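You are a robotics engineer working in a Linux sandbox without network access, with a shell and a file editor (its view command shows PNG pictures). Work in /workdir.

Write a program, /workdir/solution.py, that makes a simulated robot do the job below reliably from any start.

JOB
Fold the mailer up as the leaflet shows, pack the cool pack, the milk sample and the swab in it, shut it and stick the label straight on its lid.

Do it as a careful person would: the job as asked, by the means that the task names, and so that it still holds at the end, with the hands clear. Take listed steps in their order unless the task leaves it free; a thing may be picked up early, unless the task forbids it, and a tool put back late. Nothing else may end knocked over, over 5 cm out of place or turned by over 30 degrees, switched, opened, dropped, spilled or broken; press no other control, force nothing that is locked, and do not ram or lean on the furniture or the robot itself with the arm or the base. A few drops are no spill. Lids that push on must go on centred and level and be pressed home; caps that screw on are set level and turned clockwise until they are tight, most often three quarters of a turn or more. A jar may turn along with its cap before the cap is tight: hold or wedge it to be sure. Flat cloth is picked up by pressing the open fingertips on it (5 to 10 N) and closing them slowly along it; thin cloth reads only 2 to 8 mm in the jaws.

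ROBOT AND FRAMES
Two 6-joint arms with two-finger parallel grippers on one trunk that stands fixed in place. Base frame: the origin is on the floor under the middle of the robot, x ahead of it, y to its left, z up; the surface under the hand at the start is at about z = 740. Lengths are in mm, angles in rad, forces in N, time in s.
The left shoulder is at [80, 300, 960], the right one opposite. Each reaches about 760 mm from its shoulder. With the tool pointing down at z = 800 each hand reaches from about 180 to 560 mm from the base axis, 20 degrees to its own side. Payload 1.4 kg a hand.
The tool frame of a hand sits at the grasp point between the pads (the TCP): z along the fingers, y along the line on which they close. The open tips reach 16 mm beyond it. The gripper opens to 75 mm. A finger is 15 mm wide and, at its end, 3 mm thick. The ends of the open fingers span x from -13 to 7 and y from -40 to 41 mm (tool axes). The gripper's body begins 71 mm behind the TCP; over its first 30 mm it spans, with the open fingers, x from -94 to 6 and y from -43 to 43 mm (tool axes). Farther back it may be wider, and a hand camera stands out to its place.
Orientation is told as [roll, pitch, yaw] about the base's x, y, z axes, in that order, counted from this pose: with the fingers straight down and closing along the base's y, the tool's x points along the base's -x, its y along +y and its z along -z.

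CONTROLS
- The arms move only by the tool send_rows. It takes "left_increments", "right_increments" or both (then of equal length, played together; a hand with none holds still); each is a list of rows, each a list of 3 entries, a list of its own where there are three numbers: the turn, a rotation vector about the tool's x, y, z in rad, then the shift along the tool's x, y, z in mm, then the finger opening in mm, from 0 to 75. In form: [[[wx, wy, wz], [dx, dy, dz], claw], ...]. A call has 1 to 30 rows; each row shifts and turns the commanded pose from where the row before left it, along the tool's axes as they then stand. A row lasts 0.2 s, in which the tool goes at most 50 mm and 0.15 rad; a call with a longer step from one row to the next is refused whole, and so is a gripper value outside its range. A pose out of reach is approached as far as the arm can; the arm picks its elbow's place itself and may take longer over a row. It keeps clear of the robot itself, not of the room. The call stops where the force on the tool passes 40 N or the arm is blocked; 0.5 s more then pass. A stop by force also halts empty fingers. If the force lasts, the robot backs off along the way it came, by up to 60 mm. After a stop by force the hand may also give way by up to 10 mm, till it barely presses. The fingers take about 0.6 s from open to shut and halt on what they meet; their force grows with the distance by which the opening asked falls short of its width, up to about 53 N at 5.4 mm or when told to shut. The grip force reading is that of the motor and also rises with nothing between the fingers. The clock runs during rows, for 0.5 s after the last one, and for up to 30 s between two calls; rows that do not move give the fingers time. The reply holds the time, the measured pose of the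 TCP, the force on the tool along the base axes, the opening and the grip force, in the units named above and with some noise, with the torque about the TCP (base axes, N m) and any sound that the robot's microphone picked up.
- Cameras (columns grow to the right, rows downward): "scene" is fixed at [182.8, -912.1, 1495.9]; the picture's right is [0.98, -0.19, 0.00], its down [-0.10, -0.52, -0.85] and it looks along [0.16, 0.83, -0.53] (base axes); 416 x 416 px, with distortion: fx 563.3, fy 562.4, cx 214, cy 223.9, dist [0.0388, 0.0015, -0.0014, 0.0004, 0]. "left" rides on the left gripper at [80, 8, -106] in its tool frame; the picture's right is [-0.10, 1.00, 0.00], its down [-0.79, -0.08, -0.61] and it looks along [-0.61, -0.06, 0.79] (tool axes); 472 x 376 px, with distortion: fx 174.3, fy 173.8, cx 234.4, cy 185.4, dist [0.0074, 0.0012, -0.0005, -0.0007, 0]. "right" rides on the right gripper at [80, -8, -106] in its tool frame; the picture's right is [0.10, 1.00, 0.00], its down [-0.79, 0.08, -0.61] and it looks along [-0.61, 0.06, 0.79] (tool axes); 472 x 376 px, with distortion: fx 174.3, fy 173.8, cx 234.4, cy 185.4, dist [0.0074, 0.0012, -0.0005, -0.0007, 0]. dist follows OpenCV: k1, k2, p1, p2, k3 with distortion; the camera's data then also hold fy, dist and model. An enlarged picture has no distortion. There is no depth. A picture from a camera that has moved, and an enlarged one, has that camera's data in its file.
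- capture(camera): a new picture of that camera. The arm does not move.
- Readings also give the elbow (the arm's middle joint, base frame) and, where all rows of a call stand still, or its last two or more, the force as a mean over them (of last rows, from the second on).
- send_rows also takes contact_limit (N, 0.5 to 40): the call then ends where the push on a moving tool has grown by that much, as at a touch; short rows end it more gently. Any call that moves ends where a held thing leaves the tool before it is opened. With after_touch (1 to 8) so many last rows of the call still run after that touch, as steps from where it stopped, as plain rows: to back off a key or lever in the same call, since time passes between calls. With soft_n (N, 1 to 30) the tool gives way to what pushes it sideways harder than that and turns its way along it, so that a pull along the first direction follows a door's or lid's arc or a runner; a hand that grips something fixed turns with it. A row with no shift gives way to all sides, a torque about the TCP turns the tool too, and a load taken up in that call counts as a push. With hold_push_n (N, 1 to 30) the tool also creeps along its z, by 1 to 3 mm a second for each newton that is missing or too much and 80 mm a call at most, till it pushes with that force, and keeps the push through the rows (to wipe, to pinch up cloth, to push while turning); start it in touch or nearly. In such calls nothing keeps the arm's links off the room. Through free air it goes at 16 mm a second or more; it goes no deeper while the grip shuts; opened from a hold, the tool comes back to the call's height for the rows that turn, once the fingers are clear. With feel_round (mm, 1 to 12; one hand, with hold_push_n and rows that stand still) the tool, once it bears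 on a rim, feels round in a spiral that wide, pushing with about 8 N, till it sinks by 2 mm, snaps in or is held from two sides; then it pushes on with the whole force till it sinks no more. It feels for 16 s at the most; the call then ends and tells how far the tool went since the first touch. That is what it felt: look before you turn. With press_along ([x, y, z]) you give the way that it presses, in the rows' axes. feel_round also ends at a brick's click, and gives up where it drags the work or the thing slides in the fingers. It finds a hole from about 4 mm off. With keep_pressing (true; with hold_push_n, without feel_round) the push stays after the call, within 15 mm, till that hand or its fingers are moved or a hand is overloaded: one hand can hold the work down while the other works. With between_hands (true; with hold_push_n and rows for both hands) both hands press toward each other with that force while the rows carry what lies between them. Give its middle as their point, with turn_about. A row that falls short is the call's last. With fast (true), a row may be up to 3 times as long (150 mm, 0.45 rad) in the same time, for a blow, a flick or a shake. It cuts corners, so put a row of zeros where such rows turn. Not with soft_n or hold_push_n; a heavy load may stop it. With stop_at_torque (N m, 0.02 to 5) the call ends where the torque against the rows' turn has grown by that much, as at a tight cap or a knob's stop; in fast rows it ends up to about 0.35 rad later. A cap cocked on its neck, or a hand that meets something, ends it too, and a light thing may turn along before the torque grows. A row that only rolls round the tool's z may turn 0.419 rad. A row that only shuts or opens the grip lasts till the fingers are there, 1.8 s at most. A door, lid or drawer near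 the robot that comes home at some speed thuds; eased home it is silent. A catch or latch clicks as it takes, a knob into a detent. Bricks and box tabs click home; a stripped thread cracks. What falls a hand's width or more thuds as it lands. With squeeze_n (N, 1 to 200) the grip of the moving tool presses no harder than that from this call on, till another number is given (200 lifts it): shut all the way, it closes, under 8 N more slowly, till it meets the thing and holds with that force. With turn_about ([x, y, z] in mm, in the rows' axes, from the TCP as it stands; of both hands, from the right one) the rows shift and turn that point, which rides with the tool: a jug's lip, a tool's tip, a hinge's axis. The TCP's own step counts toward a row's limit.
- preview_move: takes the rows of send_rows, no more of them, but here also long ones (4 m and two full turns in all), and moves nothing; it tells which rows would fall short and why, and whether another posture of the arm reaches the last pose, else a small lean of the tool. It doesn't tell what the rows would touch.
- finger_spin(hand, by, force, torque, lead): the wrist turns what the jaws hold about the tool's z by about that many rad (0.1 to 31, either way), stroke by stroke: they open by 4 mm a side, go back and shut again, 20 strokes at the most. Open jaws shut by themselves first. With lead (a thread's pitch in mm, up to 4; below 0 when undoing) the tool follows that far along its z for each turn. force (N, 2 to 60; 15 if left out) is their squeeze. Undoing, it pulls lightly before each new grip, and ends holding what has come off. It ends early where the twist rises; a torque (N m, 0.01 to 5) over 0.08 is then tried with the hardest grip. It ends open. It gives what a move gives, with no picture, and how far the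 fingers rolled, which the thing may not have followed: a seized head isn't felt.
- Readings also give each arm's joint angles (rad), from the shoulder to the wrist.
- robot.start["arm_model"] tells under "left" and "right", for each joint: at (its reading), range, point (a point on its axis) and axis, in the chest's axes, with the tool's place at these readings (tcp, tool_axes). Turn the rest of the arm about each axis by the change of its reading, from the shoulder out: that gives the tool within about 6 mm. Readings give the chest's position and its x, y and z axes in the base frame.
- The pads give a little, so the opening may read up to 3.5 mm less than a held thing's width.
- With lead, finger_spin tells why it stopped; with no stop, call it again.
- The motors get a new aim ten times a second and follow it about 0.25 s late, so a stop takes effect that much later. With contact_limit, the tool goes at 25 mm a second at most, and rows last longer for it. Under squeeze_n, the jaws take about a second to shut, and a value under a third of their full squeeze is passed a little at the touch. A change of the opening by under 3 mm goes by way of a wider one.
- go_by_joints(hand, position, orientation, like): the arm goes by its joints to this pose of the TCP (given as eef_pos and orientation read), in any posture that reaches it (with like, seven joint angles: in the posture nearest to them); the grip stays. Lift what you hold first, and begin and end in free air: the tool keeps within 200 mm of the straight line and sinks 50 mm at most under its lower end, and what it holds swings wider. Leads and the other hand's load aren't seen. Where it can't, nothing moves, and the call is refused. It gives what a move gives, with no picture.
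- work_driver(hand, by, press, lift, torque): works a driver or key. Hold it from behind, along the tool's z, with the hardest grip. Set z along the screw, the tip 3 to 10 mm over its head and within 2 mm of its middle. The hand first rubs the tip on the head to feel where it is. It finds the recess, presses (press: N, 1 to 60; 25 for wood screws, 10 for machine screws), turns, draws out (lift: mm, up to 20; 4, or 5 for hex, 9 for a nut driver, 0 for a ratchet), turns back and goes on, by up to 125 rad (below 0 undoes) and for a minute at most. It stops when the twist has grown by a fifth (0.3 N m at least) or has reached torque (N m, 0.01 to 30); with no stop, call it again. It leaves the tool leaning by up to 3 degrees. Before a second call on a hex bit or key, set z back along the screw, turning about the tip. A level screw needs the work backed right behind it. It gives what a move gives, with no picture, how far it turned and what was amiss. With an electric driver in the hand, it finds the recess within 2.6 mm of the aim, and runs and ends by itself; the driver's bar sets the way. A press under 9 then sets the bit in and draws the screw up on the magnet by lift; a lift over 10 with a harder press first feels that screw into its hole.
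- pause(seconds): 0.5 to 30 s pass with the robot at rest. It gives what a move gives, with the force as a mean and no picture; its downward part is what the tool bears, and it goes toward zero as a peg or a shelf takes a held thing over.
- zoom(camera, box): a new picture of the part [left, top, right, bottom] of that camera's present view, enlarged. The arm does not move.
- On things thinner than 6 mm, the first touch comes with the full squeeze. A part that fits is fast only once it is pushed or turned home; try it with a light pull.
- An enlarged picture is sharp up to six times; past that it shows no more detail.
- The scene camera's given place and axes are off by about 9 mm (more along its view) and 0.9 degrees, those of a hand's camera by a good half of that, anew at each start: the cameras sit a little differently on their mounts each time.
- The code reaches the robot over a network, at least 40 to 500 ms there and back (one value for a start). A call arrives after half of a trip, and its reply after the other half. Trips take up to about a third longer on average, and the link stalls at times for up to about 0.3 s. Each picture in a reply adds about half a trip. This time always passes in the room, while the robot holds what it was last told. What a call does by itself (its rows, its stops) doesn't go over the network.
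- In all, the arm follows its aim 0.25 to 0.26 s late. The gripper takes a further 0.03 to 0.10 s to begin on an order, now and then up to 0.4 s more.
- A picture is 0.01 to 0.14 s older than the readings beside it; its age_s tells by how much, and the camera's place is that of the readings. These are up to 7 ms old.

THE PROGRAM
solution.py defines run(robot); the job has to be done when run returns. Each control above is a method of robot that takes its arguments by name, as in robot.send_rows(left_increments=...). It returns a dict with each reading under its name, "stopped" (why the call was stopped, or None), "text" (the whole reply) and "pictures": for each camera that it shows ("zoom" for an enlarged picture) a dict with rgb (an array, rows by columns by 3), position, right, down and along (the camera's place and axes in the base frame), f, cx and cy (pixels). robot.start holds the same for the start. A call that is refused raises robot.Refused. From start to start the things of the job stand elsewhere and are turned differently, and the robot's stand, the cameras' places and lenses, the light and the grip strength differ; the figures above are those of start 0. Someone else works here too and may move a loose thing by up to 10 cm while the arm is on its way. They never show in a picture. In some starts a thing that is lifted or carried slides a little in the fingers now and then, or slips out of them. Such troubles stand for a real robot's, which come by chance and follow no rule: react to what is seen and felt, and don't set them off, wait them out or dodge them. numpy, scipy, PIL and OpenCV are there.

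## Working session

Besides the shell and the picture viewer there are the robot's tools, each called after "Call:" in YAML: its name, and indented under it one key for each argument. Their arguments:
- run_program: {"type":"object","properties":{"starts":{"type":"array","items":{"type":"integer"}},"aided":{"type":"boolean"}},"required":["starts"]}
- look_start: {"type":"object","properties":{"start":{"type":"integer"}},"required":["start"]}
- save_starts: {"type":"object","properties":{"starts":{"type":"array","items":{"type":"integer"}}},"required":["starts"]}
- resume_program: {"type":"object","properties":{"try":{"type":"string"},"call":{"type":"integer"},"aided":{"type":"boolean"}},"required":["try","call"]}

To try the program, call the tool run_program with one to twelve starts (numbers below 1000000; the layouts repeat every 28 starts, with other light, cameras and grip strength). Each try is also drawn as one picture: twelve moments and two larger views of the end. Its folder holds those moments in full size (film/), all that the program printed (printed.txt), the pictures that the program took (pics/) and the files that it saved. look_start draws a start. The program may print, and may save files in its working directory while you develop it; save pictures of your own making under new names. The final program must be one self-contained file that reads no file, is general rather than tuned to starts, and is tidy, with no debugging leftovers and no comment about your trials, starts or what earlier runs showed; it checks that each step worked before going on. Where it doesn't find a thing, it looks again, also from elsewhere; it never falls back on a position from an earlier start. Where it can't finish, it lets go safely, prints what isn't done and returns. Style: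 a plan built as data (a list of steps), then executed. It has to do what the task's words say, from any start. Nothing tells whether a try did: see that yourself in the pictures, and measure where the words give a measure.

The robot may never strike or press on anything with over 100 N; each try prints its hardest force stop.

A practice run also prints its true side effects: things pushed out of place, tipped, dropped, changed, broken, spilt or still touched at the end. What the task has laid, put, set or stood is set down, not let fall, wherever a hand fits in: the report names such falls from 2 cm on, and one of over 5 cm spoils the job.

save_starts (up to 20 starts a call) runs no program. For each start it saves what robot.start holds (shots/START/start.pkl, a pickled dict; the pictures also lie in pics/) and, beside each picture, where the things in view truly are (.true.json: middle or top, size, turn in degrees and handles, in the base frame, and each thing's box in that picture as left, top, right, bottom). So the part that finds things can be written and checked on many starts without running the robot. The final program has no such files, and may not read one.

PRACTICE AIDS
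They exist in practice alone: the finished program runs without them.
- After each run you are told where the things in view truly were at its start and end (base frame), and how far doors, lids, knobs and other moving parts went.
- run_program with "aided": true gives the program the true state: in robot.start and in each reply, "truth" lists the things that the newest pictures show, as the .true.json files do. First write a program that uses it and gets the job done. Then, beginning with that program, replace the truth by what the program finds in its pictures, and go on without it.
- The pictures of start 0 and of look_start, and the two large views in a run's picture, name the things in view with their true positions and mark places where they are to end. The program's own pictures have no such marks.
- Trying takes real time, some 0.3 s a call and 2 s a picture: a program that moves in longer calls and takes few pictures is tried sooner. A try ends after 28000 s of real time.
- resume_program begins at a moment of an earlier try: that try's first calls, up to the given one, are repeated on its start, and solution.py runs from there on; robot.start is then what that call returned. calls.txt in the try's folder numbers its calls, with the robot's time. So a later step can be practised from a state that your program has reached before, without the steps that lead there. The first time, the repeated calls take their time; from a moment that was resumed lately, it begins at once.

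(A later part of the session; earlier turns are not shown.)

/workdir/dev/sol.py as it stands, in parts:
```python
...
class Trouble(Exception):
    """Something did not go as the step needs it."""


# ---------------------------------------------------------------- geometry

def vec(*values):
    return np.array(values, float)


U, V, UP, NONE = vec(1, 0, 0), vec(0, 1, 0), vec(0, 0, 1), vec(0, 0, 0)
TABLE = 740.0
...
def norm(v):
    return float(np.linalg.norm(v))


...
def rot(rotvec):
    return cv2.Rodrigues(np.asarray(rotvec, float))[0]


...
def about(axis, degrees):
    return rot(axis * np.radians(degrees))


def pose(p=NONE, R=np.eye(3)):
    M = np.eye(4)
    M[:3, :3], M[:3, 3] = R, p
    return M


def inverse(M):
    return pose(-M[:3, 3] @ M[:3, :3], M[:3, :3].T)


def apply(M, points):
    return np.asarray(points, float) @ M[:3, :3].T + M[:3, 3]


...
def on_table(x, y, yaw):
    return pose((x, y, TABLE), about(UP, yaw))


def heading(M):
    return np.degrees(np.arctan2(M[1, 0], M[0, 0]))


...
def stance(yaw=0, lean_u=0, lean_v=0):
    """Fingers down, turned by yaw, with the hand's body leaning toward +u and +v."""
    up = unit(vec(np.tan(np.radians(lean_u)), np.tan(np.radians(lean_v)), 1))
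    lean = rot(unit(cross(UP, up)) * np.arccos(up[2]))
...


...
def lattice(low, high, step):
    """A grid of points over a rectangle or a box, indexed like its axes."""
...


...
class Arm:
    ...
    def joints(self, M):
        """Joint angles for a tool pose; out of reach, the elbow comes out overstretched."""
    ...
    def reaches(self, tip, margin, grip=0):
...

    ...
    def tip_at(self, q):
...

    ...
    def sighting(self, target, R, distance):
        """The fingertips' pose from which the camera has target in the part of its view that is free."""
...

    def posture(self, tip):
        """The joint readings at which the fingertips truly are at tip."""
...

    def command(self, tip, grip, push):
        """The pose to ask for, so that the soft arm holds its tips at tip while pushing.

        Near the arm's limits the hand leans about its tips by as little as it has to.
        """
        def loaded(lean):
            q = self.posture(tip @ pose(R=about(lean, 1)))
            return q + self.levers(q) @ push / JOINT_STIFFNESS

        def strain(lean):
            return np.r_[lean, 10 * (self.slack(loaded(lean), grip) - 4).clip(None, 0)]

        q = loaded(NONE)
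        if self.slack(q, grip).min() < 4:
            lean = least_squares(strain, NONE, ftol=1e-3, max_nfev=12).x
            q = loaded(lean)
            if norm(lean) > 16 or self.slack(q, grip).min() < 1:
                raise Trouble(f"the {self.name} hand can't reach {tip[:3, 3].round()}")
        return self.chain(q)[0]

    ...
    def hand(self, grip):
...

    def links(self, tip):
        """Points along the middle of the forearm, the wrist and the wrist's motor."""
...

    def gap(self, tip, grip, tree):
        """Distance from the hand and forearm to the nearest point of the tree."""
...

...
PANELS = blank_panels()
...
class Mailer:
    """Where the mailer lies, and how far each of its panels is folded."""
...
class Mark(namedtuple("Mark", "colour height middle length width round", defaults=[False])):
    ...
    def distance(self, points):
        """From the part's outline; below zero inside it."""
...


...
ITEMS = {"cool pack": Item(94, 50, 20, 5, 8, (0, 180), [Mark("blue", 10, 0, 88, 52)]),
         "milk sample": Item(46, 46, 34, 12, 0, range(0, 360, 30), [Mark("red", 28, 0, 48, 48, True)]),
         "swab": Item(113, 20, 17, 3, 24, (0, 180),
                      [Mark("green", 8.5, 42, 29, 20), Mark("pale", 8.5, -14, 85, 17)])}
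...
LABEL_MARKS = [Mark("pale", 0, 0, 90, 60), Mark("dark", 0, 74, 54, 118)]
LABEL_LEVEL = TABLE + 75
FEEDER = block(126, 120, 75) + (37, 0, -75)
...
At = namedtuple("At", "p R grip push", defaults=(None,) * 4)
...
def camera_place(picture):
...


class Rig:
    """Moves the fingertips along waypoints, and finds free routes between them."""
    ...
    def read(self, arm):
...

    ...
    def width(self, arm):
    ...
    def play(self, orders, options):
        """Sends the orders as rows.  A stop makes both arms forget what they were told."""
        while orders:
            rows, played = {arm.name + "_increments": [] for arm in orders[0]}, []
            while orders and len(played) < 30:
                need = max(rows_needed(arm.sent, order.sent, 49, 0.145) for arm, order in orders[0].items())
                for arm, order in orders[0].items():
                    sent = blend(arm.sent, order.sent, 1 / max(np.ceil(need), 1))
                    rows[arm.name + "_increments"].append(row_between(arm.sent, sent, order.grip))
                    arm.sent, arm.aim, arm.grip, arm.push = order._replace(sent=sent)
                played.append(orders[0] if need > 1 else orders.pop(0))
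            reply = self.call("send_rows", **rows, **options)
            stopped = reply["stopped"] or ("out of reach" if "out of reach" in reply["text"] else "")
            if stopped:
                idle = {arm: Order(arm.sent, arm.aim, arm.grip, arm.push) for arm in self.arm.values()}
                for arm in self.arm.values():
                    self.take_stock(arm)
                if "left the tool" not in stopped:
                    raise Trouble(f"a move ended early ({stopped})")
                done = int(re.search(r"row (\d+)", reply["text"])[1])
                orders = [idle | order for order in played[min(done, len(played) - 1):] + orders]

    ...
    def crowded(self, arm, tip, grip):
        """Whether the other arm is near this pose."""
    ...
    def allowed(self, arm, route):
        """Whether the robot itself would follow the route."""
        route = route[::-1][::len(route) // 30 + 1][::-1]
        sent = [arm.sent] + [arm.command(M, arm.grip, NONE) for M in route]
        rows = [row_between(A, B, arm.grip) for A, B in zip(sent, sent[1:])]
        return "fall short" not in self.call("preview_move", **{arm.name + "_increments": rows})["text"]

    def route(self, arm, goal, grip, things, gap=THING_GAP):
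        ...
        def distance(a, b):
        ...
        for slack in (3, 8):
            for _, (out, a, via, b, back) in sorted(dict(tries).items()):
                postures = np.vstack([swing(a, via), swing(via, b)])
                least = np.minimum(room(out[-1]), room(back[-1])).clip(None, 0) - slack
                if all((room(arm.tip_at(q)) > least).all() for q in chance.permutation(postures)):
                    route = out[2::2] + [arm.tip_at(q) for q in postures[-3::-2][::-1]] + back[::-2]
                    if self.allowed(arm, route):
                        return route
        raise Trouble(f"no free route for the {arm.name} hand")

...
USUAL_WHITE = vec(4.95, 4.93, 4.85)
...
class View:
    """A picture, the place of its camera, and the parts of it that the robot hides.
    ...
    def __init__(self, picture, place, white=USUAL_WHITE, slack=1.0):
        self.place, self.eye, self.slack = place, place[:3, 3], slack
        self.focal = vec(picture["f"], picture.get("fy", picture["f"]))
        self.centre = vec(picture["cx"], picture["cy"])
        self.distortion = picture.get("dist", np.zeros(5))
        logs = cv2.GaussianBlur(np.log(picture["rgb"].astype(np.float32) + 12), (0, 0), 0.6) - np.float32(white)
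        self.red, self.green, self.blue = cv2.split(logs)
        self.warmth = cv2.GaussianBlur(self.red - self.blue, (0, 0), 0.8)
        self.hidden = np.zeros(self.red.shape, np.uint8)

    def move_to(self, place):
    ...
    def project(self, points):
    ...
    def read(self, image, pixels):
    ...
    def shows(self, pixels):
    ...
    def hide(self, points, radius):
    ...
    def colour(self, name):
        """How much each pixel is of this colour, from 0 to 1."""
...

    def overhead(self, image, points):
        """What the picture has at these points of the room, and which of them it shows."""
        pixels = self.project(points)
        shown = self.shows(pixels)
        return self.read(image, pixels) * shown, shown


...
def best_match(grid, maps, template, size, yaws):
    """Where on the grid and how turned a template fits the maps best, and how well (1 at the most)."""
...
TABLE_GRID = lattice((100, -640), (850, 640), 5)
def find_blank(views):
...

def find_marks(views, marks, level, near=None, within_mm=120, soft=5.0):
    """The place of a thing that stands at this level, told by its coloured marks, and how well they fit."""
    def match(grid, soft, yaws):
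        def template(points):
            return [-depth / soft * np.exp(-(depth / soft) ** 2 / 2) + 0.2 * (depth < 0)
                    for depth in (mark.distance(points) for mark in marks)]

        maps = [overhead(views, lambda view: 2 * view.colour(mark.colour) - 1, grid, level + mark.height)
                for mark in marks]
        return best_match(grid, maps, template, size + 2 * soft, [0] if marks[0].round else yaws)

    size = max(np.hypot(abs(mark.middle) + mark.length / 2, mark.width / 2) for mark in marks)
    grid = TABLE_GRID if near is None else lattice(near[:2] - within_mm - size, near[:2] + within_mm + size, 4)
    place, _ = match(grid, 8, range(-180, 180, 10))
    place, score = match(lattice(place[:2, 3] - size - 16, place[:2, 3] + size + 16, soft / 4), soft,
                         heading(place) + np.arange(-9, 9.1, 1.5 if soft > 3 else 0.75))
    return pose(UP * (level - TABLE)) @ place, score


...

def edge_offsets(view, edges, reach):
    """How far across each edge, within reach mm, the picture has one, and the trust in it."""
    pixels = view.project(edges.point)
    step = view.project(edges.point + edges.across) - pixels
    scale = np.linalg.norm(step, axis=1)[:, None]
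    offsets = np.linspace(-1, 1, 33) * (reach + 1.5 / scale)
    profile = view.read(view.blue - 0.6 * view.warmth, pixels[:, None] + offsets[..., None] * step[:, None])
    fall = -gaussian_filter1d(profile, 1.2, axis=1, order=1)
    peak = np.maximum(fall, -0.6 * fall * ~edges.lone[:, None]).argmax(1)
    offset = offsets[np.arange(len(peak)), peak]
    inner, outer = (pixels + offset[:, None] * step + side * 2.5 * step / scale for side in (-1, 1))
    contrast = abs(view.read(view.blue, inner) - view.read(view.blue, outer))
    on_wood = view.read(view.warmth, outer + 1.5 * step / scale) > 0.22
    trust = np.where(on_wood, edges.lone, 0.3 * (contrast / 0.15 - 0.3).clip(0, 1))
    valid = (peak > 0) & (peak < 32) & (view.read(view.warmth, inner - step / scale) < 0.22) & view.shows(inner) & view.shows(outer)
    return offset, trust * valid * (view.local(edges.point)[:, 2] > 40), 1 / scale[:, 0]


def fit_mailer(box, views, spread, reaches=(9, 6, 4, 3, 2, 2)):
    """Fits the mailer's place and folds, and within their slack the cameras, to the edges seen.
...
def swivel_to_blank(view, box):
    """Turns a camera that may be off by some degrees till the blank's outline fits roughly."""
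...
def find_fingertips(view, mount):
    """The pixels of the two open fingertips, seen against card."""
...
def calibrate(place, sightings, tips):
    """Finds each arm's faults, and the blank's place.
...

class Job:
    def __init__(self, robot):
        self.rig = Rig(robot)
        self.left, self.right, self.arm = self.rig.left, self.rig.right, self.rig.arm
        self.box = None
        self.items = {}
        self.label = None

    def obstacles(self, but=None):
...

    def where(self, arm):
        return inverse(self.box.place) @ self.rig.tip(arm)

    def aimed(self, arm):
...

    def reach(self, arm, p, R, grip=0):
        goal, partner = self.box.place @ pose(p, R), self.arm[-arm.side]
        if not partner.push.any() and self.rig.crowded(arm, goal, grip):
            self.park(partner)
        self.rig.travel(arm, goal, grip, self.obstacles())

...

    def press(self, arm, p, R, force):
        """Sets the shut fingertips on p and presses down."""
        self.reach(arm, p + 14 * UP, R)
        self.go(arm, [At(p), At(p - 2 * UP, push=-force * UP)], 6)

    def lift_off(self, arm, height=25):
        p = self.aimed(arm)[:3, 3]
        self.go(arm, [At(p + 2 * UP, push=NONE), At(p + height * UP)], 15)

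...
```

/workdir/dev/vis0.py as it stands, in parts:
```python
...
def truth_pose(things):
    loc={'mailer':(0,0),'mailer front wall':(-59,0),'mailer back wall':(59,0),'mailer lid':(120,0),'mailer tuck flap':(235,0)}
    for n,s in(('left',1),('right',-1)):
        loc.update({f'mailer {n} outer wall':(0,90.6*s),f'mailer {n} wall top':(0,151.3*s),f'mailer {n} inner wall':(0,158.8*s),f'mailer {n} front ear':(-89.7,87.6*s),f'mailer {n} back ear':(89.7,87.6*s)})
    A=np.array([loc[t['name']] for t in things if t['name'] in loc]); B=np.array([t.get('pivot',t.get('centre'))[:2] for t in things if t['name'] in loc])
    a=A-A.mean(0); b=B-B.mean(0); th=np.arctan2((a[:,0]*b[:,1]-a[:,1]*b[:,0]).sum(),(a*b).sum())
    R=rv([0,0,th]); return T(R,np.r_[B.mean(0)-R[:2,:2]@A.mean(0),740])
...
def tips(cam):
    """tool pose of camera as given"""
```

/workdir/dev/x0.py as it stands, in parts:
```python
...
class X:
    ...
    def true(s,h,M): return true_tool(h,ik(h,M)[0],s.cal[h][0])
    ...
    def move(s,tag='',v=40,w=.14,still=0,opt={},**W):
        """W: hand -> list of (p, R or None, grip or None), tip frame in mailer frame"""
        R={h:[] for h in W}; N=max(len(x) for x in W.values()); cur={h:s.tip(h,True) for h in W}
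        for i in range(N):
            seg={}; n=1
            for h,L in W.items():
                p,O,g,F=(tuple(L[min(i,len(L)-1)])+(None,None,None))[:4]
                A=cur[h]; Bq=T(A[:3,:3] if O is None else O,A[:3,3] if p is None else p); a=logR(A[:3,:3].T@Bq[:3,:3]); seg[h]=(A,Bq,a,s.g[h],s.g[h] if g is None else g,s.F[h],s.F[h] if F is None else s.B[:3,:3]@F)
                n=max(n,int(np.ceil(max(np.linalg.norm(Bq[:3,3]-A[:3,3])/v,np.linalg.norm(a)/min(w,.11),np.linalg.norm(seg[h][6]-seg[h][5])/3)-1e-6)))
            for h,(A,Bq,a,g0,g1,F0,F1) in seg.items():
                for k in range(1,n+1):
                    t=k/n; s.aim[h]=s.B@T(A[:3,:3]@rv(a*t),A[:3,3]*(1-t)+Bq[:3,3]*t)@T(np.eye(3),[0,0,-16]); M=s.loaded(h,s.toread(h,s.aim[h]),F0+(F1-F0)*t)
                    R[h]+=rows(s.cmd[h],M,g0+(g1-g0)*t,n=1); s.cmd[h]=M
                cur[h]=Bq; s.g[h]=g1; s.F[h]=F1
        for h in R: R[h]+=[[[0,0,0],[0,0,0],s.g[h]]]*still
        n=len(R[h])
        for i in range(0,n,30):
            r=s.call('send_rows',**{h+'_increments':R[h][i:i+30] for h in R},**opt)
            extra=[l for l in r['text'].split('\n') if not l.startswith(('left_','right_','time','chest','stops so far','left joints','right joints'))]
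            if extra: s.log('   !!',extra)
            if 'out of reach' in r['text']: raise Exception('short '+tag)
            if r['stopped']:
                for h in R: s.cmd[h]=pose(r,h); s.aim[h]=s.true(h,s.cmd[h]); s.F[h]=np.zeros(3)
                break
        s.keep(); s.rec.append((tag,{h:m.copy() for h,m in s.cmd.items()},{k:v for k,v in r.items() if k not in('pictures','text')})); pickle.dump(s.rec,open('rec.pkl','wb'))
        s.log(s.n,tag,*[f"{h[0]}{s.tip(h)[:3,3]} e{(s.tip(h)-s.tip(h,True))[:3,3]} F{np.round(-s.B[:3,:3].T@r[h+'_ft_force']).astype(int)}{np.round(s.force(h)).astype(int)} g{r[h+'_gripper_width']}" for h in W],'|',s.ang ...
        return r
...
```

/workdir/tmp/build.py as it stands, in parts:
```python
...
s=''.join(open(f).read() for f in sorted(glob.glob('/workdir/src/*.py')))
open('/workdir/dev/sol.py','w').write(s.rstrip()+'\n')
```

```bash
cd /workdir && cat tmp/mont.py tmp/t1.py | head -70; python - <<'E'
import pickle
L=pickle.load(open('tmp/layouts.pkl','rb'))
print(L[18])
for k in range(28):
    l=L[k]; f=lambda n:'%d,%d,%d'%(*l[n]['centre'][:2],l[n]['yaw']+(90 if n in('mailer','label') else 0))
    print(k,*[f(n) for n in('mailer','cool pack','milk sample','swab','label')],sep=' | ')
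E
```

```text
import sys,cv2,numpy as np
def mont(files,cols,scale=1,out='tmp/m.png',labels=None):
    ims=[cv2.imread(f) if isinstance(f,str) else f for f in files]
    h=max(i.shape[0] for i in ims); w=max(i.shape[1] for i in ims)
    rows=(len(ims)+cols-1)//cols
    M=np.zeros((rows*h,cols*w,3),np.uint8)
    for k,i in enumerate(ims):
        i=i.copy()
        if labels: cv2.putText(i,str(labels[k]),(3,14),0,0.5,(0,255,255),1)
        M[k//cols*h:k//cols*h+i.shape[0],k%cols*w:k%cols*w+i.shape[1]]=i
    if scale!=1: M=cv2.resize(M,None,fx=scale,fy=scale,interpolation=cv2.INTER_CUBIC if scale>1 else cv2.INTER_AREA)
    cv2.imwrite(out,M)
import pickle,sys,json,os,time
sys.path.insert(0,'dev'); sys.path.insert(0,'tmp')
from sol import *
from mont import mont
np.set_printoptions(precision=2,suppress=True,linewidth=200)
L=pickle.load(open('tmp/layouts.pkl','rb')); ims=[]
class R: pass
for s in sorted(map(int,os.listdir('shots'))):
    R.start=st=pickle.load(open(f'shots/{s}/start.pkl','rb')); rig=Rig(R); t=time.time()
    views=[View(st['pictures']['scene'],camera_place(st['pictures']['scene']))]
    for a in rig.arm.values():
        v=View(st['pictures'][a.name],a.camera(a.joints(rig.read(a)))); views.append(v)
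    for v in views:
        for a in rig.arm.values(): v.hide(apply(a.aim,a.hand(a.grip)),10); v.hide(a.links(a.aim),45)
    P,sc=find_blank(views); l=L[s%28]; T=on_table(*l['mailer']['centre'][:2],l['mailer']['yaw']+90); D=inverse(T)@P
    print(s,D[:2,3].round(),round(heading(D)),round(sc,2),round(time.time()-t,1),end=' | ')
    if s in(0,2,4,12,25,46): ims+=[np.repeat(((v.cardness()*127+127)*(1-.5*v.hidden)).astype('u1')[...,None],3,2) for v in views[:2]]
mont(ims,4,.8,'tmp/m1.png')
{'mailer': {'name': 'mailer', 'centre': [497.0, 70.0, 741.0], 'size': [181.0, 118.0, 3.0], 'yaw': 103.0, 'tilt': 0, 'foot_top_z': [740.0, 743.0], 'box': [95, 150, 197, 213]}, 'cool pack': {'name': 'cool pack', 'centre': [455.0, 439.0, 750.0], 'size': [94.0, 50.0, 20.0], 'yaw': -50.0, 'tilt': 0, 'foot_top_z': [740.0, 760.0], 'box': [298, 128, 354, 176]}, 'mailer inside': {'name': 'mailer inside', 'top': [493.0, 69.0, 743.0], 'size': [137.0, 91.0], 'yaw': 103.0}, 'milk sample': {'name': 'milk sample', 'centre': [266.0, 327.0, 757.0], 'size': [46.0, 46.0, 34.0], 'yaw': 23.0, 'tilt': 0, 'foot_top_z': [740.0, 774.0], 'box': [249, 4, 288, 55]}, 'swab': {'name': 'swab', 'centre': [613.0, 325.0, 748.0], 'size': [113.0, 20.0, 17.0], 'yaw': 83.0, 'tilt': 0, 'foot_top_z': [740.0, 757.0], 'box': [242, 211, 288, 219]}, 'label': {'name': 'label', 'centre': [524.0, -260.0, 815.0], 'size': [60.0, 90.0, 0.0], 'yaw': -91.0, 'tilt': 0, 'foot_top_z': [814.0, 816.0], 'box': [-10, 228, 14, 245]}, 'mailer right inner wall': {'name': 'mailer right inner wall', 'centre': [456.0, 254.0, 741.0], 'handles': [[451.0, 276.0, 741.0]], 'moves': 'turns', 'axis': [0.98, 0.22, 0.0], 'pivot': [462.0, 225.0, 741.0], 'now': 0.0, 'shut_open': [90.0, 0.0], 'box': [204, 132, 250, 186]}, 'mailer right wall top': {'name': 'mailer right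 wall top', 'centre': [463.0, 222.0, 741.0], 'moves': 'turns', 'axis': [0.98, 0.22, 0.0], 'pivot': [464.0, 218.0, 741.0], 'now': 0.0, 'shut_open': [90.0, 0.0], 'box': [200, 141, 225, 187]}, 'mailer right back ear': {'name': 'mailer right back ear', 'centre': [386.0, 162.0, 741.0], 'handles': [[385.0, 183.0, 741.0]], 'moves': 'turns', 'axis': [0.98, 0.22, 0.0], 'pivot': [390.0, 136.0, 741.0], 'now': 0.0, 'shut_open': [90.0, 0.0], 'box': [152, 117, 194, 149]}, 'mailer right outer wall': {'name': 'mailer right outer wall', 'centre': [470.0, 189.0, 741.0], 'moves': 'turns', 'axis': [0.98, 0.22, 0.0], 'pivot': [477.0, 159.0, 741.0], 'now': -0.0, 'shut_open': [90.0, 0.0], 'box': [171, 139, 223, 195]}, 'mailer tuck flap': {'name': 'mailer tuck flap', 'centre': [242.0, 13.0, 741.0], 'handles': [[223.0, 9.0, 741.0]], 'moves': 'turns', 'axis': [-0.22, 0.98, 0.0], 'pivot': [268.0, 19.0, 741.0], 'now': -0.0, 'shut_open': [90.0, 0.0], 'box': [-14, -12, 93, 81]}, 'mailer left lid wing': {'name': 'mailer left lid wing', 'centre': [346.0, -68.0, 741.0], 'handles': [[338.0, -92.0, 741.0]], 'moves': 'turns', 'axis': [-0.98, -0.22, 0.0], 'pivot': [343.0, -46.0, 741.0], 'now': 0.0, 'shut_open': [90.0, 0.0], 'box': [2, 87, 72, 148]}, 'mailer right lid wing': {'name': 'mailer right lid wing', 'centre': [301.0, 131.0, 741.0], 'handles': [[284.0, 149.0, 741.0]], 'moves': 'turns', 'axis': [0.98, 0.22, 0.0], 'pivot': [308.0, 109.0, 741.0], 'now': 0.0, 'shut_open': [90.0, 0.0], 'box': [99, 45, 157, 120]}, 'mailer lid': {'name': 'mailer lid', 'centre': [324.0, 31.0, 741.0], 'moves': 'turns', 'axis': [-0.22, 0.98, 0.0], 'pivot': [380.0, 44.0, 741.0], 'now': -0.0, 'shut_open': [90.0, 0.0], 'box': [7, 37, 147, 149]}, 'mailer right front ear': {'name': 'mailer right front ear', 'centre': [558.0, 201.0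, 741.0], 'handles': [[550.0, 220.0, 741.0]], 'moves': 'turns', 'axis': [0.98, 0.22, 0.0], 'pivot': [566.0, 175.0, 741.0], 'now': -0.0, 'shut_open': [90.0, 0.0], 'box': [197, 190, 225, 212]}, 'mailer left back ear': {'name': 'mailer left back ear', 'centre': [436.0, -60.0, 741.0], 'handles': [[444.0, -79.0, 741.0]], 'moves': 'turns', 'axis': [-0.98, -0.22, 0.0], 'pivot': [428.0, -35.0, 741.0], 'now': 0.0, 'shut_open': [90.0, 0.0], 'box': [57, 151, 95, 180]}}
0 | 293,24,-7 | 495,252,-66 | 391,452,160 | 279,365,-108 | 495,-201,1
1 | 327,-90,-4 | 417,232,-113 | 509,301,-104 | 538,145,26 | 498,-356,-6
2 | 290,-57,-49 | 220,200,179 | 226,309,-147 | 348,208,150 | 239,-478,22
3 | 379,-66,8 | 646,135,62 | 523,244,78 | 424,240,92 | 467,-400,35
4 | 255,9,9 | 357,257,172 | 493,211,-135 | 452,363,145 | 485,-282,-40
5 | 282,-75,-15 | 324,280,146 | 455,128,-32 | 527,182,89 | 415,-405,-25
6 | 362,-112,-6 | 634,198,-19 | 412,162,-158 | 519,92,176 | 374,-502,29
7 | 392,-43,7 | 525,230,53 | 261,276,-55 | 453,373,-63 | 358,-398,12
8 | 426,-50,16 | 396,345,-152 | 537,232,118 | 637,263,77 | 398,-356,-19
9 | 465,16,-33 | 479,372,-139 | 368,216,20 | 675,188,-82 | 496,-418,9
10 | 320,-18,-15 | 420,240,73 | 519,135,-55 | 599,239,-113 | 535,-385,15
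11 | 355,-67,-23 | 277,239,-135 | 405,429,171 | 617,227,44 | 408,-363,-19
12 | 355,21,17 | 363,416,-104 | 533,256,48 | 436,261,73 | 440,-296,-6
13 | 344,-38,-38 | 333,299,-135 | 222,245,148 | 497,265,-24 | 375,-403,6
14 | 424,53,36 | 416,331,-82 | 309,314,7 | 561,375,-41 | 512,-341,-11
15 | 333,-86,0 | 481,257,6 | 385,231,-167 | 626,180,62 | 536,-360,-1
16 | 432,69,-34 | 452,289,82 | 363,315,28 | 639,267,-106 | 606,-245,9
17 | 337,-147,-9 | 320,183,-58 | 487,227,155 | 582,41,88 | 552,-466,3
18 | 497,70,193 | 455,439,-50 | 266,327,23 | 613,325,83 | 524,-260,-1
19 | 331,-69,-13 | 279,256,86 | 407,241,-34 | 545,206,131 | 422,-390,-16
20 | 322,-101,0 | 577,114,-100 | 313,180,135 | 430,139,157 | 342,-446,-32
21 | 354,-103,-1 | 573,236,-77 | 309,293,-122 | 255,163,90 | 533,-410,34
22 | 349,-43,3 | 464,271,-148 | 408,379,-151 | 607,174,-168 | 401,-408,-36
23 | 414,66,-29 | 579,472,47 | 428,304,-167 | 635,255,-49 | 571,-226,-31
24 | 286,-107,-16 | 310,281,20 | 266,157,73 | 477,161,125 | 436,-439,-12
25 | 430,83,-23 | 614,325,0 | 425,420,-167 | 504,513,65 | 509,-223,-26
26 | 397,40,-64 | 367,236,-41 | 258,228,-54 | 500,269,155 | 498,-419,-27
27 | 273,-6,-22 | 350,281,-177 | 227,316,172 | 521,151,177 | 519,-383,38
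```

View /workdir/tmp/m1.png

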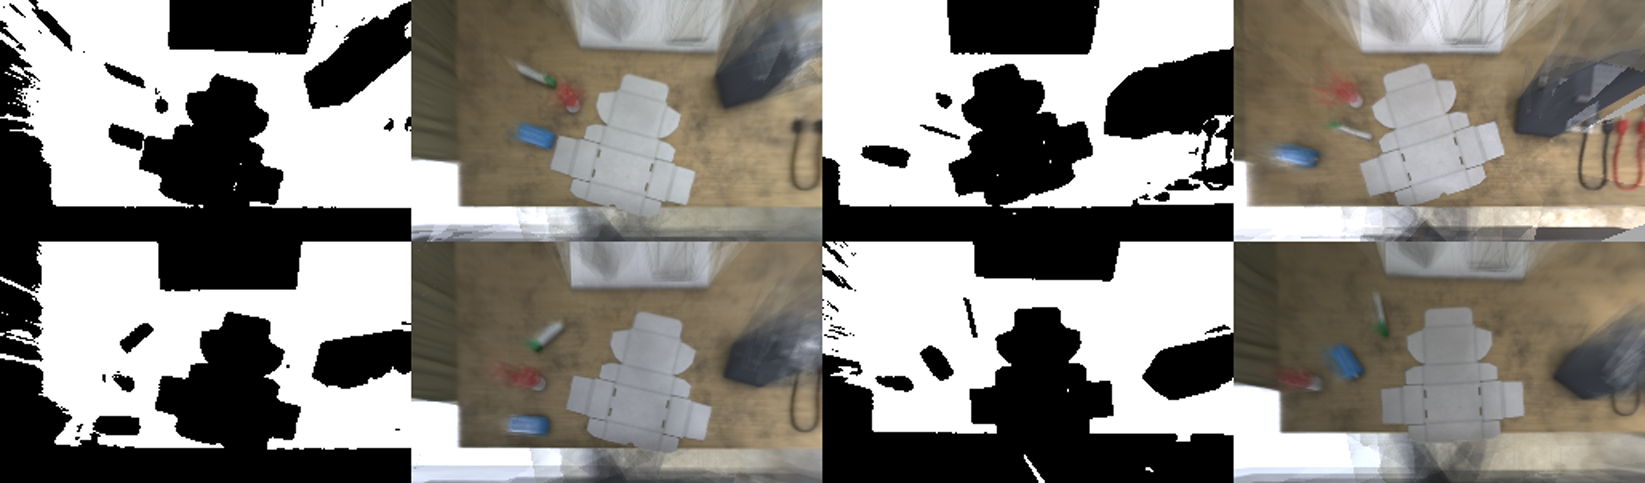

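```bash
cd /workdir && python - <<'E'
import re
s=open('src/e_vision.py').read()
a=s.index('def find_marks'); b=s.index('def edge_offsets')
s=s[:a]+'''def mark_template(mark, points, soft):
    """Above zero just inside the mark's outline, below zero just outside it."""
    depth = mark.distance(points) / soft
    return -depth * np.exp(-depth ** 2 / 2) + 0.15 * (depth < 0)


def find_marks(views, marks, level, allowed):
    """Roughly where, on the allowed cells of the table, a thing with these coloured marks is."""
    maps = [np.where(allowed, overhead(views, lambda view: 2 * view.colour(mark.colour) - 1, TABLE_GRID,
                                       level + mark.height), -1) for mark in marks]
    size = 20 + max(abs(mark.middle) + mark.length / 2 for mark in marks)
    place, score = best_match(TABLE_GRID, maps, lambda points: [mark_template(mark, points, 8) for mark in marks],
                              size, [0] if marks[0].round else range(-180, 180, 10))
    return pose(UP * (level - TABLE)) @ place, score


def fit_marks(views, marks, place, steps=(6, 4, 2, 1)):
    """Moves a thing's place, by ever smaller steps, till its marks fit best.  Also tells how well."""
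    images = {(view, mark): 2 * view.colour(mark.colour) - 1 for view in views for mark in marks}
    for step in steps:
        shifts = step * lattice((-2, -2, -2 * (not marks[0].round)), (2, 2, 2 * (not marks[0].round)), 1)
        places = np.array([place @ pose((x, y, 0), about(UP, yaw)) for x, y, yaw in shifts.reshape(-1, 3)])
        scores, total = 0, 0
        for mark in marks:
            points = lattice((-70, -70), (120, 70), max(step, 1.5)).reshape(-1, 2)
            points = points[abs(mark.distance(points)) < 3 * step]
            weights = mark_template(mark, points, 1.2 * step)
            points = np.c_[points, np.tile((mark.height, 1), (len(points), 1))] @ places.swapaxes(1, 2)
            for view in views:
                kept = weights * view.shows(view.project(points[len(points) // 2, :, :3]))
                scores = scores + view.read(images[view, mark], view.project(points[..., :3])) @ kept
                total += abs(weights).sum()
        place = places[scores.argmax()]
    return place, scores.max() / total


def table_limits(views):
    """The x of the table's front edge and of the leaflet's foot."""
    points = np.insert(TABLE_GRID, 2, TABLE, -1)
    bare = sum(view.overhead(view.colour("wood"), points)[0] > 0.8 for view in views) >= 2
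    x, y = TABLE_GRID[:, 0, 0], TABLE_GRID[0, :, 1]
    ahead, across = bare[:, abs(y) < 170].mean(1), bare[:, abs(y) < 430].mean(1)
    foot = x[np.diff(ahead.cumsum() - 0.12 * np.arange(len(x)), prepend=0).cumsum().argmax()]
    edge = x[(across - 0.2)[x < foot - 250][::-1].cumsum()[::-1].argmax()]
    return edge, foot


'''+s[b:]
s=s.replace('''    foot = x[np.diff(ahead.cumsum() - 0.12 * np.arange(len(x)), prepend=0).cumsum().argmax()]
    edge = x[(across - 0.2)[x < foot - 250][::-1].cumsum()[::-1].argmax()]
''','''    foot = x[np.cumsum(ahead - 0.15).argmax()]
    edge = x[np.cumsum(across - 0.15)[x < foot - 250].argmin()]
''')
open('src/e_vision.py','w').write(s)
E
cat > src/f_bench.py <<'E'
# ---------------------------------------------------------------- keeping track

class Bench:
    """What is known of the things on the table, and the looking that keeps it true."""

    def __init__(self, robot):
        self.rig = Rig(robot)
        self.left, self.right, self.arm = self.rig.left, self.rig.right, self.rig.arm
        self.white = dict.fromkeys(("left", "right", "scene"), USUAL_WHITE)
        self.box = self.label = None
        self.items, self.views = {}, []
        self.edge, self.foot = 100, 580

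    def fixtures(self):
        """Points on the leaflet, and on the label feeder or wherever it may be."""
        leaflet = lattice((0, -250, 0), (0, 250, 330), 14).reshape(-1, 3)
        leaflet[:, 0] += 0.2 * leaflet[:, 2]
        unknown = lattice((150, -620, TABLE + 78), (750, 560, TABLE + 78), 18).reshape(-1, 3)
        return np.vstack([leaflet + (self.foot + 5, 0, TABLE), unknown if self.label is None else apply(self.label, FEEDER)])

    def obstacles(self, but=None):
        items = [apply(place, ITEMS[name].points()) for name, place in self.items.items() if name != but]
        return np.vstack([self.fixtures()] + items + ([self.box.points()] if self.box else []))

    def travel(self, arm, goal, grip=None):
        """Takes a hand to goal by a free route; an idle hand in its way is parked first."""
        grip, partner = arm.grip if grip is None else grip, self.arm[-arm.side]
        if not partner.engaged and self.rig.crowded(arm, goal, grip):
            self.park(partner)
        try:
            self.rig.travel(arm, goal, grip, self.obstacles())
        except NoRoute:
            if partner.engaged:
                raise
            self.park(partner)
            self.rig.travel(arm, goal, grip, self.obstacles())

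    def park(self, arm):
        self.rig.travel(arm, pose((330, 300 * arm.side, 950), stance()), arm.grip, self.obstacles())

    def masked(self, view):
        for arm in self.arm.values():
            tip = self.rig.tip(arm)
            view.hide(apply(tip, arm.hand(self.rig.width(arm))), 10)
            view.hide(arm.links(tip), 45)
        return view

    def view(self, arm, points=None, slack=1):
        """A new view from a hand's camera, enlarged as far as still holds the points."""
        q, lens, frame = arm.joints(self.rig.read(arm)), self.rig.lens[arm.name], None
        if points is not None:
            local, size = apply(inverse(arm.camera(q)), points), vec(*lens["rgb"].shape[1::-1])
            pixels = (local[:, :2] / local[:, 2:].clip(20) * lens["f"] + (lens["cx"], lens["cy"])).clip(0, size)
            half = size / 2 * np.clip(((np.ptp(pixels, axis=0) + 24) / size).max(), 0.25, 1)
            middle = ((pixels.min(0) + pixels.max(0)) / 2).clip(half, size - half)
            frame = np.r_[middle - half, middle + half].round()
        picture = self.rig.picture(arm.name, frame)
        q = arm.joints(camera_place(picture) @ inverse(arm.mount))
        return self.masked(View(picture, arm.camera(q), self.white[arm.name], slack))

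    def scene_view(self):
        picture = self.rig.picture("scene")
        return self.masked(View(picture, camera_place(picture), self.white["scene"]))

    def view_from(self, arm, tips, points=None):
        """A view from the first of these poses that the hand can get to."""
        for tip in tips:
            with suppress(NoRoute):
                if arm.reaches(tip, 1, arm.grip):
                    self.travel(arm, tip)
                    return self.view(arm, points)
        raise Trouble(f"the {arm.name} hand has nowhere to look from")

    def find_mailer(self):
        views = [self.scene_view()] + [self.view(arm) for arm in self.arm.values()]
        for arm in (self.left, self.right, None):
            place, score = find_blank(views)
            if score > 0.42:
                self.box = Mailer(place)
                return
            if arm:
                views.append(self.view_from(arm, [pose((340, 190 * arm.side, 960), stance(0, 0, 15 * arm.side))]))
        raise Trouble("the mailer isn't to be seen")

    def stations(self, arm, count):
        """Poses from which a hand sees the blank, as unlike each other as they can be."""
        chance, things, found = np.random.default_rng(arm.side + 1), cKDTree(self.obstacles()), []
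        for _ in range(500):
            yaw, lean_u, lean_v = chance.uniform((-100, -42, -12), (65, 22, 50))
            target = apply(self.box.place, chance.uniform((-30, -50, 0), (90, 50, 0)))
            tip = arm.sighting(target, stance(yaw * arm.side, lean_u, lean_v * arm.side), chance.uniform(260, 380))
            if tip[2, 3] > TABLE + 100 and len(found) < 4 * count and arm.reaches(tip, 7, 75):
                if arm.gap(tip, 75, things) > 24 and not self.rig.crowded(arm, tip, 75):
                    found.append(arm.posture(tip))
        chosen = [arm.posture(arm.aim)]
        while len(chosen) <= min(count, len(found)):
            chosen.append(max(found, key=lambda q: min(norm(q - other) for other in chosen)))
        q = chosen.pop(0)
        while chosen:
            q = chosen.pop(np.linalg.norm(np.subtract(chosen, q), axis=1).argmin())
            yield arm.tip_at(q)

    def sight_blank(self, arm):
        """Where the camera is, going by the blank alone: a view, or None if that doesn't fit."""
        view = self.view(arm, slack=25)
        swivel_to_blank(view, self.box)
        if fit_mailer(self.box, [view], np.zeros(20), (20, 14, 9, 6, 4, 3, 2, 2))[2] < 35:
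            return None
        self.white[arm.name] = (self.white[arm.name] + view.colour_at(self.box.points())) / 2
        return view

    def sight_fingertips(self, arm):
        spot = apply(self.box.place, 20 * U) - 45 * U
        self.travel(arm, pose(spot + 105 * UP, stance()), 75)
        self.rig.move({arm: [At(spot + 65 * UP), At()]})
        view = self.view(arm, apply(self.rig.tip(arm), lattice((-30, -55, 0), (30, 55, 0), 10).reshape(-1, 3)))
        self.rig.move({arm: [At(spot + 105 * UP)]})
        return view, find_fingertips(view, arm.mount)

    def calibrate_arms(self):
        """Learns how far the arms' readings are off, with the flat blank as the measure."""
        self.find_mailer()
        sightings, tips, self.views = [], {}, []
        for arm in self.arm.values():
            self.park(self.arm[-arm.side])
            for tip in self.stations(arm, 17):
                with suppress(NoRoute):
                    self.rig.travel(arm, tip, 75, self.obstacles())
                    if view := self.sight_blank(arm):
                        self.views.append(view)
                        sightings.append((arm, arm.joints(self.rig.read(arm)), inverse(self.box.place) @ view.place))
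            if sum(own is arm for own, _, _ in sightings) < 10:
                raise Trouble(f"the {arm.name} camera has seen too little of the blank")
            tips[arm] = self.sight_fingertips(arm)
        self.box.place, misfits = calibrate(self.box.place, sightings, tips)
        for view, (_, _, camera) in zip(self.views, sightings):
            view.move_to(self.box.place @ camera)
        for arm in self.arm.values():
            arm.aim = self.rig.tip(arm)
            self.rig.move({arm: [At()]})
        if np.percentile(misfits, 70) > 3.5:
            raise Trouble("the views of the blank don't agree")

    def scan(self, arm):
        """Views of the table on this arm's side."""
        s = arm.side
        return [self.view_from(arm, [pose((x, y * s, z), stance(yaw * s, -15, -10 * s * (y > 300))) for z in (960, 930)])
                for x, y, yaw in ((370, 160, 0), (440, 330, 40), (330, 400, 0))]

    def on_show(self):
        """The cells of the table on which a loose thing can be."""
        x, y = np.moveaxis(TABLE_GRID, -1, 0)
        return (x > self.edge - 20) & ((x < self.foot) | (abs(y) > 260)) & (abs(y) < 590)

    def survey_table(self):
        views = self.scan(self.left) + self.scan(self.right)
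        self.edge, self.foot = table_limits(self.views + views)
        for name, item in ITEMS.items():
            self.items[name], score = find_marks(views, item.marks, TABLE, self.on_show())
        self.label, score = find_marks(views, LABEL_MARKS, LABEL_LEVEL, self.on_show())
E
python - <<'E'
s=open('/workdir/src/a_geometry.py').read()
s=s.replace('''    """Something did not go as the step needs it."""
''','''    """Something did not go as the step needs it."""


class NoRoute(Trouble):
    """A hand can't get there from where it is."""
''')
open('/workdir/src/a_geometry.py','w').write(s)
s=open('/workdir/src/d_rig.py').read()
s=s.replace('raise Trouble(f"no free route','raise NoRoute(f"no free route')
open('/workdir/src/d_rig.py','w').write(s)
s=open('/workdir/src/b_arm.py').read()
s=s.replace('raise Trouble(f"the {self.name} hand can\'t reach','raise NoRoute(f"the {self.name} hand can\'t reach')
open('/workdir/src/b_arm.py','w').write(s)
s=open('/workdir/src/e_vision.py').read()
s=s.replace('''        self.red, self.green, self.blue = cv2.split(logs)
''','''        self.white, (self.red, self.green, self.blue) = white, cv2.split(logs)
''').replace('''    def overhead(self, image, points):''','''    def colour_at(self, points):
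        """The usual colour at these points, not counted from white."""
        pixels = self.project(points)
        pixels = pixels[self.shows(pixels)]
        return self.white + [np.median(self.read(layer, pixels)) for layer in (self.red, self.green, self.blue)]

    def overhead(self, image, points):''')
open('/workdir/src/e_vision.py','w').write(s)
s=open('/workdir/src/g_job.py').read()
a=s.index('class Job:'); b=s.index('    def where(')
s=s[:a]+'class Job(Bench):\n'+s[b:]
a=s.index('    def reach('); b=s.index('    def press(')
s=s[:a]+'''    def reach(self, arm, p, R, grip=0):
        self.travel(arm, self.box.place @ pose(p, R), grip)

'''+s[b:]
open('/workdir/src/g_job.py','w').write(s)
E
cat > dev/h.py <<'E'
"""development harness: logs against the truth"""
import sys,os,pickle,re,traceback,inspect,time,glob,copy
sys.path.insert(0,'/workdir/dev')
from sol import *
import sol
np.set_printoptions(precision=1,suppress=True,linewidth=200)
TN={'mailer front wall':'front','mailer back wall':'back','mailer lid':'lid','mailer tuck flap':'tuck'}
for n,s in(('left',1),('right',-1)):
    for a,b in(('front ear','front ear'),('back ear','back ear'),('lid wing','wing'),('outer wall','outer'),('wall top','top'),('inner wall','inner')): TN[f'mailer {n} {a}']=(b,s)
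def short(k): return k if isinstance(k,str) else 'lr'[k[1]<0]+''.join(w[0] for w in k[0].split())
LOG=None
def log(*a):
    global LOG
    if LOG is None: LOG=open('log.txt','w')
    print(re.sub(r'\[ ','[',re.sub(' +',' ',' '.join(map(str,a)))).replace('. ',' ').replace('.]',']'),file=LOG,flush=True)
def true_place(tr):
    A=[];B=[]
    for t in tr:
        k=TN.get(t['name'])
        if k and PANELS[k].parent=='floor': A.append(PANELS[k].hinge[:2]); B.append(t['pivot'][:2])
    if len(A)<2:
        m=[t for t in tr if t['name']=='mailer']
        return on_table(*m[0]['centre'][:2],m[0]['yaw']+90) if m else None
    A=np.array(A);B=np.array(B,float); a=A-A.mean(0); b=B-B.mean(0); th=np.arctan2((a[:,0]*b[:,1]-a[:,1]*b[:,0]).sum(),(a*b).sum())
    return on_table(*(B.mean(0)-rot([0,0,th])[:2,:2]@A.mean(0)),np.degrees(th))
def xyy(D): return '(%.1f,%.1f,%.1f)'%(D[0,3],D[1,3],heading(D))
class DevRig(Rig):
    n=0; job=None; ang={}; things={}; P=None; shown={}; gauge=np.eye(4); chop=0; last=None; verbose=1
    def absorb(s,r):
        if r.get('truth'):
            tr=r['truth']; s.ang={**s.ang,**{TN[t['name']]:t['now'] for t in tr if t['name'] in TN}}
            s.things={**s.things,**{t['name']:t for t in tr if t['name'] not in TN}}
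            P=true_place(tr)
            if P is not None: s.P=P
    def call(s,name,**k):
        s.n+=1
        try: r=Rig.call(s,name,**k)
        except Trouble as e: s.n-=0; log('   REFUSED',e); raise
        s.absorb(r)
        if name!='preview_move':
            ex=[l for l in r['text'].split('\n') if not l.startswith(('left_','right_','time','chest','stops so far','left joints','right joints'))]
            if ex and 'time' in r and name in('send_rows','pause'): log('   !!',str(ex)[:200])
        return r
    def picture(s,*a):
        s.last=Rig.picture(s,*a); return s.last
    def true_box(s): return Mailer(s.gauge@s.P,s.ang)
    def true_thing(s,n):
        t=s.things[n]; return s.gauge@pose((*t['centre'][:2],t['centre'][2]-(ITEMS[n].height/2 if n in ITEMS else 0)),about(UP,t['yaw']+90*(n=='label')))
    def state(s):
        new={k:v for k,v in s.ang.items() if abs(v-s.shown.get(k,0))>1.5}
        o=' '.join(f'{short(k)}={v:.0f}' for k,v in new.items()); s.shown={**s.shown,**new}
        if s.P is not None and s.job.box:
            D=inverse(s.job.box.place)@s.gauge@s.P
            if norm(D[:2,3])>2 or abs(heading(D))>1.2: o='M(%.0f,%.0f,%.0f) '%(D[0,3],D[1,3],heading(D))+o
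        m=s.things.get('mailer')
        if m and m['tilt']: o=f"t{m['tilt']} "+o
        return o
    def move(s,paths,*a,**k):
        n=max(map(len,paths.values())); fs=[]; f=sys._getframe(1)
        while f and len(fs)<7: fs.append(f.f_code.co_name); f=f.f_back
        if s.chop and n>s.chop and 'travel' not in fs[:2]:
            for i in range(0,n,s.chop): s.move({h:p[i:i+s.chop] or [At()] for h,p in paths.items()},*a,**k)
            return
        tag=[f for f in fs if f not in('go','both','move','play')][0]
        try: Rig.move(s,paths,*a,**k)
        finally:
            j=s.job
            if j.box and j.label is not None and s.verbose:
                old=s.shown; st=s.state()
                if tag not in('travel','lift_off') or old!=s.shown: log(s.n,tag,*[f"{a.name[0]}{j.where(a)[:3,3].round()}e{(j.where(a)-j.aimed(a))[:3,3].round()}"+(f"g{s.width(a)}" if a.grip>0 or s.width(a)>.3 else '') for a in paths],'|',st)
sol.Rig=DevRig
class Dev(Job):
    kept=[]
    def view(s,arm,*a,**k):
        v=Job.view(s,arm,*a,**k); v.raw=(s.rig.n,arm.name,{k:x for k,x in s.rig.last.items()},v.place.copy(),v.white,v.slack,np.packbits(v.hidden)); return v
    def dump(s,tag,views,**more):
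        r=s.rig; pickle.dump(dict(views=[v.raw for v in views if hasattr(v,'raw')],ang=r.ang,P=r.P,gauge=r.gauge,things=r.things,**more),open(f'{tag}{r.n:04d}.pkl','wb'))
    def save(s,tag=''):
        r=s.rig.robot; rd=s.rig.reading; s.rig.robot=None; s.rig.reading=None
        pickle.dump(s,open(f'state{s.rig.n}.pkl','wb')); s.rig.robot=r; s.rig.reading=rd; log('=====',s.rig.n,tag,'t=%.0f cpu=%.0f'%(rd['time'],time.process_time()))
def unraw(raw):
    n,name,p,place,white,slack,hid=raw; v=View(p,place.copy(),white,slack); v.hidden=np.unpackbits(hid)[:v.red.size].reshape(v.red.shape); v.rgb=p['rgb']; v.name=name; return v
def begin(robot,state=None,cls=Dev):
    if state:
        j=pickle.load(open(glob.glob(f'/workdir/runs/{state[0]}*/state{state[1]}.pkl')[0],'rb')); j.rig.robot=robot; j.rig.reading=robot.start; j.__class__=cls; return j
    j=cls(robot); j.rig.job=j; j.rig.absorb(robot.start); return j
def blame(): return ''.join(traceback.format_exc().splitlines(True)[-1:]).strip()+' @ '+' < '.join(f'{f.name}:{f.lineno}' for f in traceback.extract_tb(sys.exc_info()[2])[::-1])
def guarded(f):
    def run(robot):
        try: f(robot)
        except Exception: log(blame())
    return run
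E
cat > solution.py <<'E'
import sys; sys.path.insert(0,'/workdir/dev')
from h import *
c0=sol.calibrate
def cal(place,sightings,tips):
    r=c0(place,sightings,tips); log('cal',len(sightings),xyy(inverse(place)@r[0]),np.percentile(r[1],[50,70,90,100])); pickle.dump((place,sightings,tips),open('cal.pkl','wb')); return r
sol.calibrate=cal
class D(Dev):
    def scan(s,arm):
        v=Dev.scan(s,arm); s.dump('scan',v); return v
@guarded
def run(robot):
    j=begin(robot,cls=D); j.calibrate_arms(); r=j.rig; r.gauge=j.box.place@inverse(r.P); log('gauge',xyy(inverse(r.P)@j.box.place),j.white); j.dump('calv',j.views)
    j.survey_table(); log(j.edge,j.foot,*[n+xyy(inverse(r.true_thing(n))@P) for n,P in {**j.items,'label':j.label}.items()])
    j.__class__=Dev; j.views=[]; j.save()
E
python tmp/build.py && python -c "
import sys; sys.path.insert(0,'dev'); import h" && python - <<'E'
import pickle,sys,os,time
sys.path.insert(0,'/workdir/dev'); os.chdir('/workdir')
from sol import *
L=pickle.load(open('tmp/layouts.pkl','rb')); out=[]
class R: pass
for s in sorted(map(int,os.listdir('shots'))):
    R.start=st=pickle.load(open(f'shots/{s}/start.pkl','rb')); b=Bench(R); t=time.time()
    views=[b.masked(View(st['pictures']['scene'],camera_place(st['pictures']['scene'])))]+[b.masked(View(st['pictures'][a.name],a.camera(a.joints(b.rig.read(a))))) for a in b.arm.values()]
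    P,sc=find_blank(views); l=L[s%28]; T=on_table(*l['mailer']['centre'][:2],l['mailer']['yaw']+90); D=inverse(T)@P
    out.append((norm(D[:2,3]),abs(heading(D)),sc,time.time()-t))
    if s in (4,18,17):
        b.box=Mailer(P); t=time.time(); b.right.aim=pose((330,-300,950),stance()); print(s,len(list(b.stations(b.left,17))),time.time()-t)
print(np.percentile(out,[0,5,50,95,100],axis=0).round(2))
E
```

```text
4 17 0.6887669563293457
17 17 0.8181049823760986
18 17 1.0026414394378662
[[ 2.    0.    0.52  0.36]
 [ 4.47  0.    0.6   0.42]
 [13.02  1.    0.72  0.51]
 [26.42  4.65  0.81  0.58]
 [40.    7.    0.87  0.65]]
```

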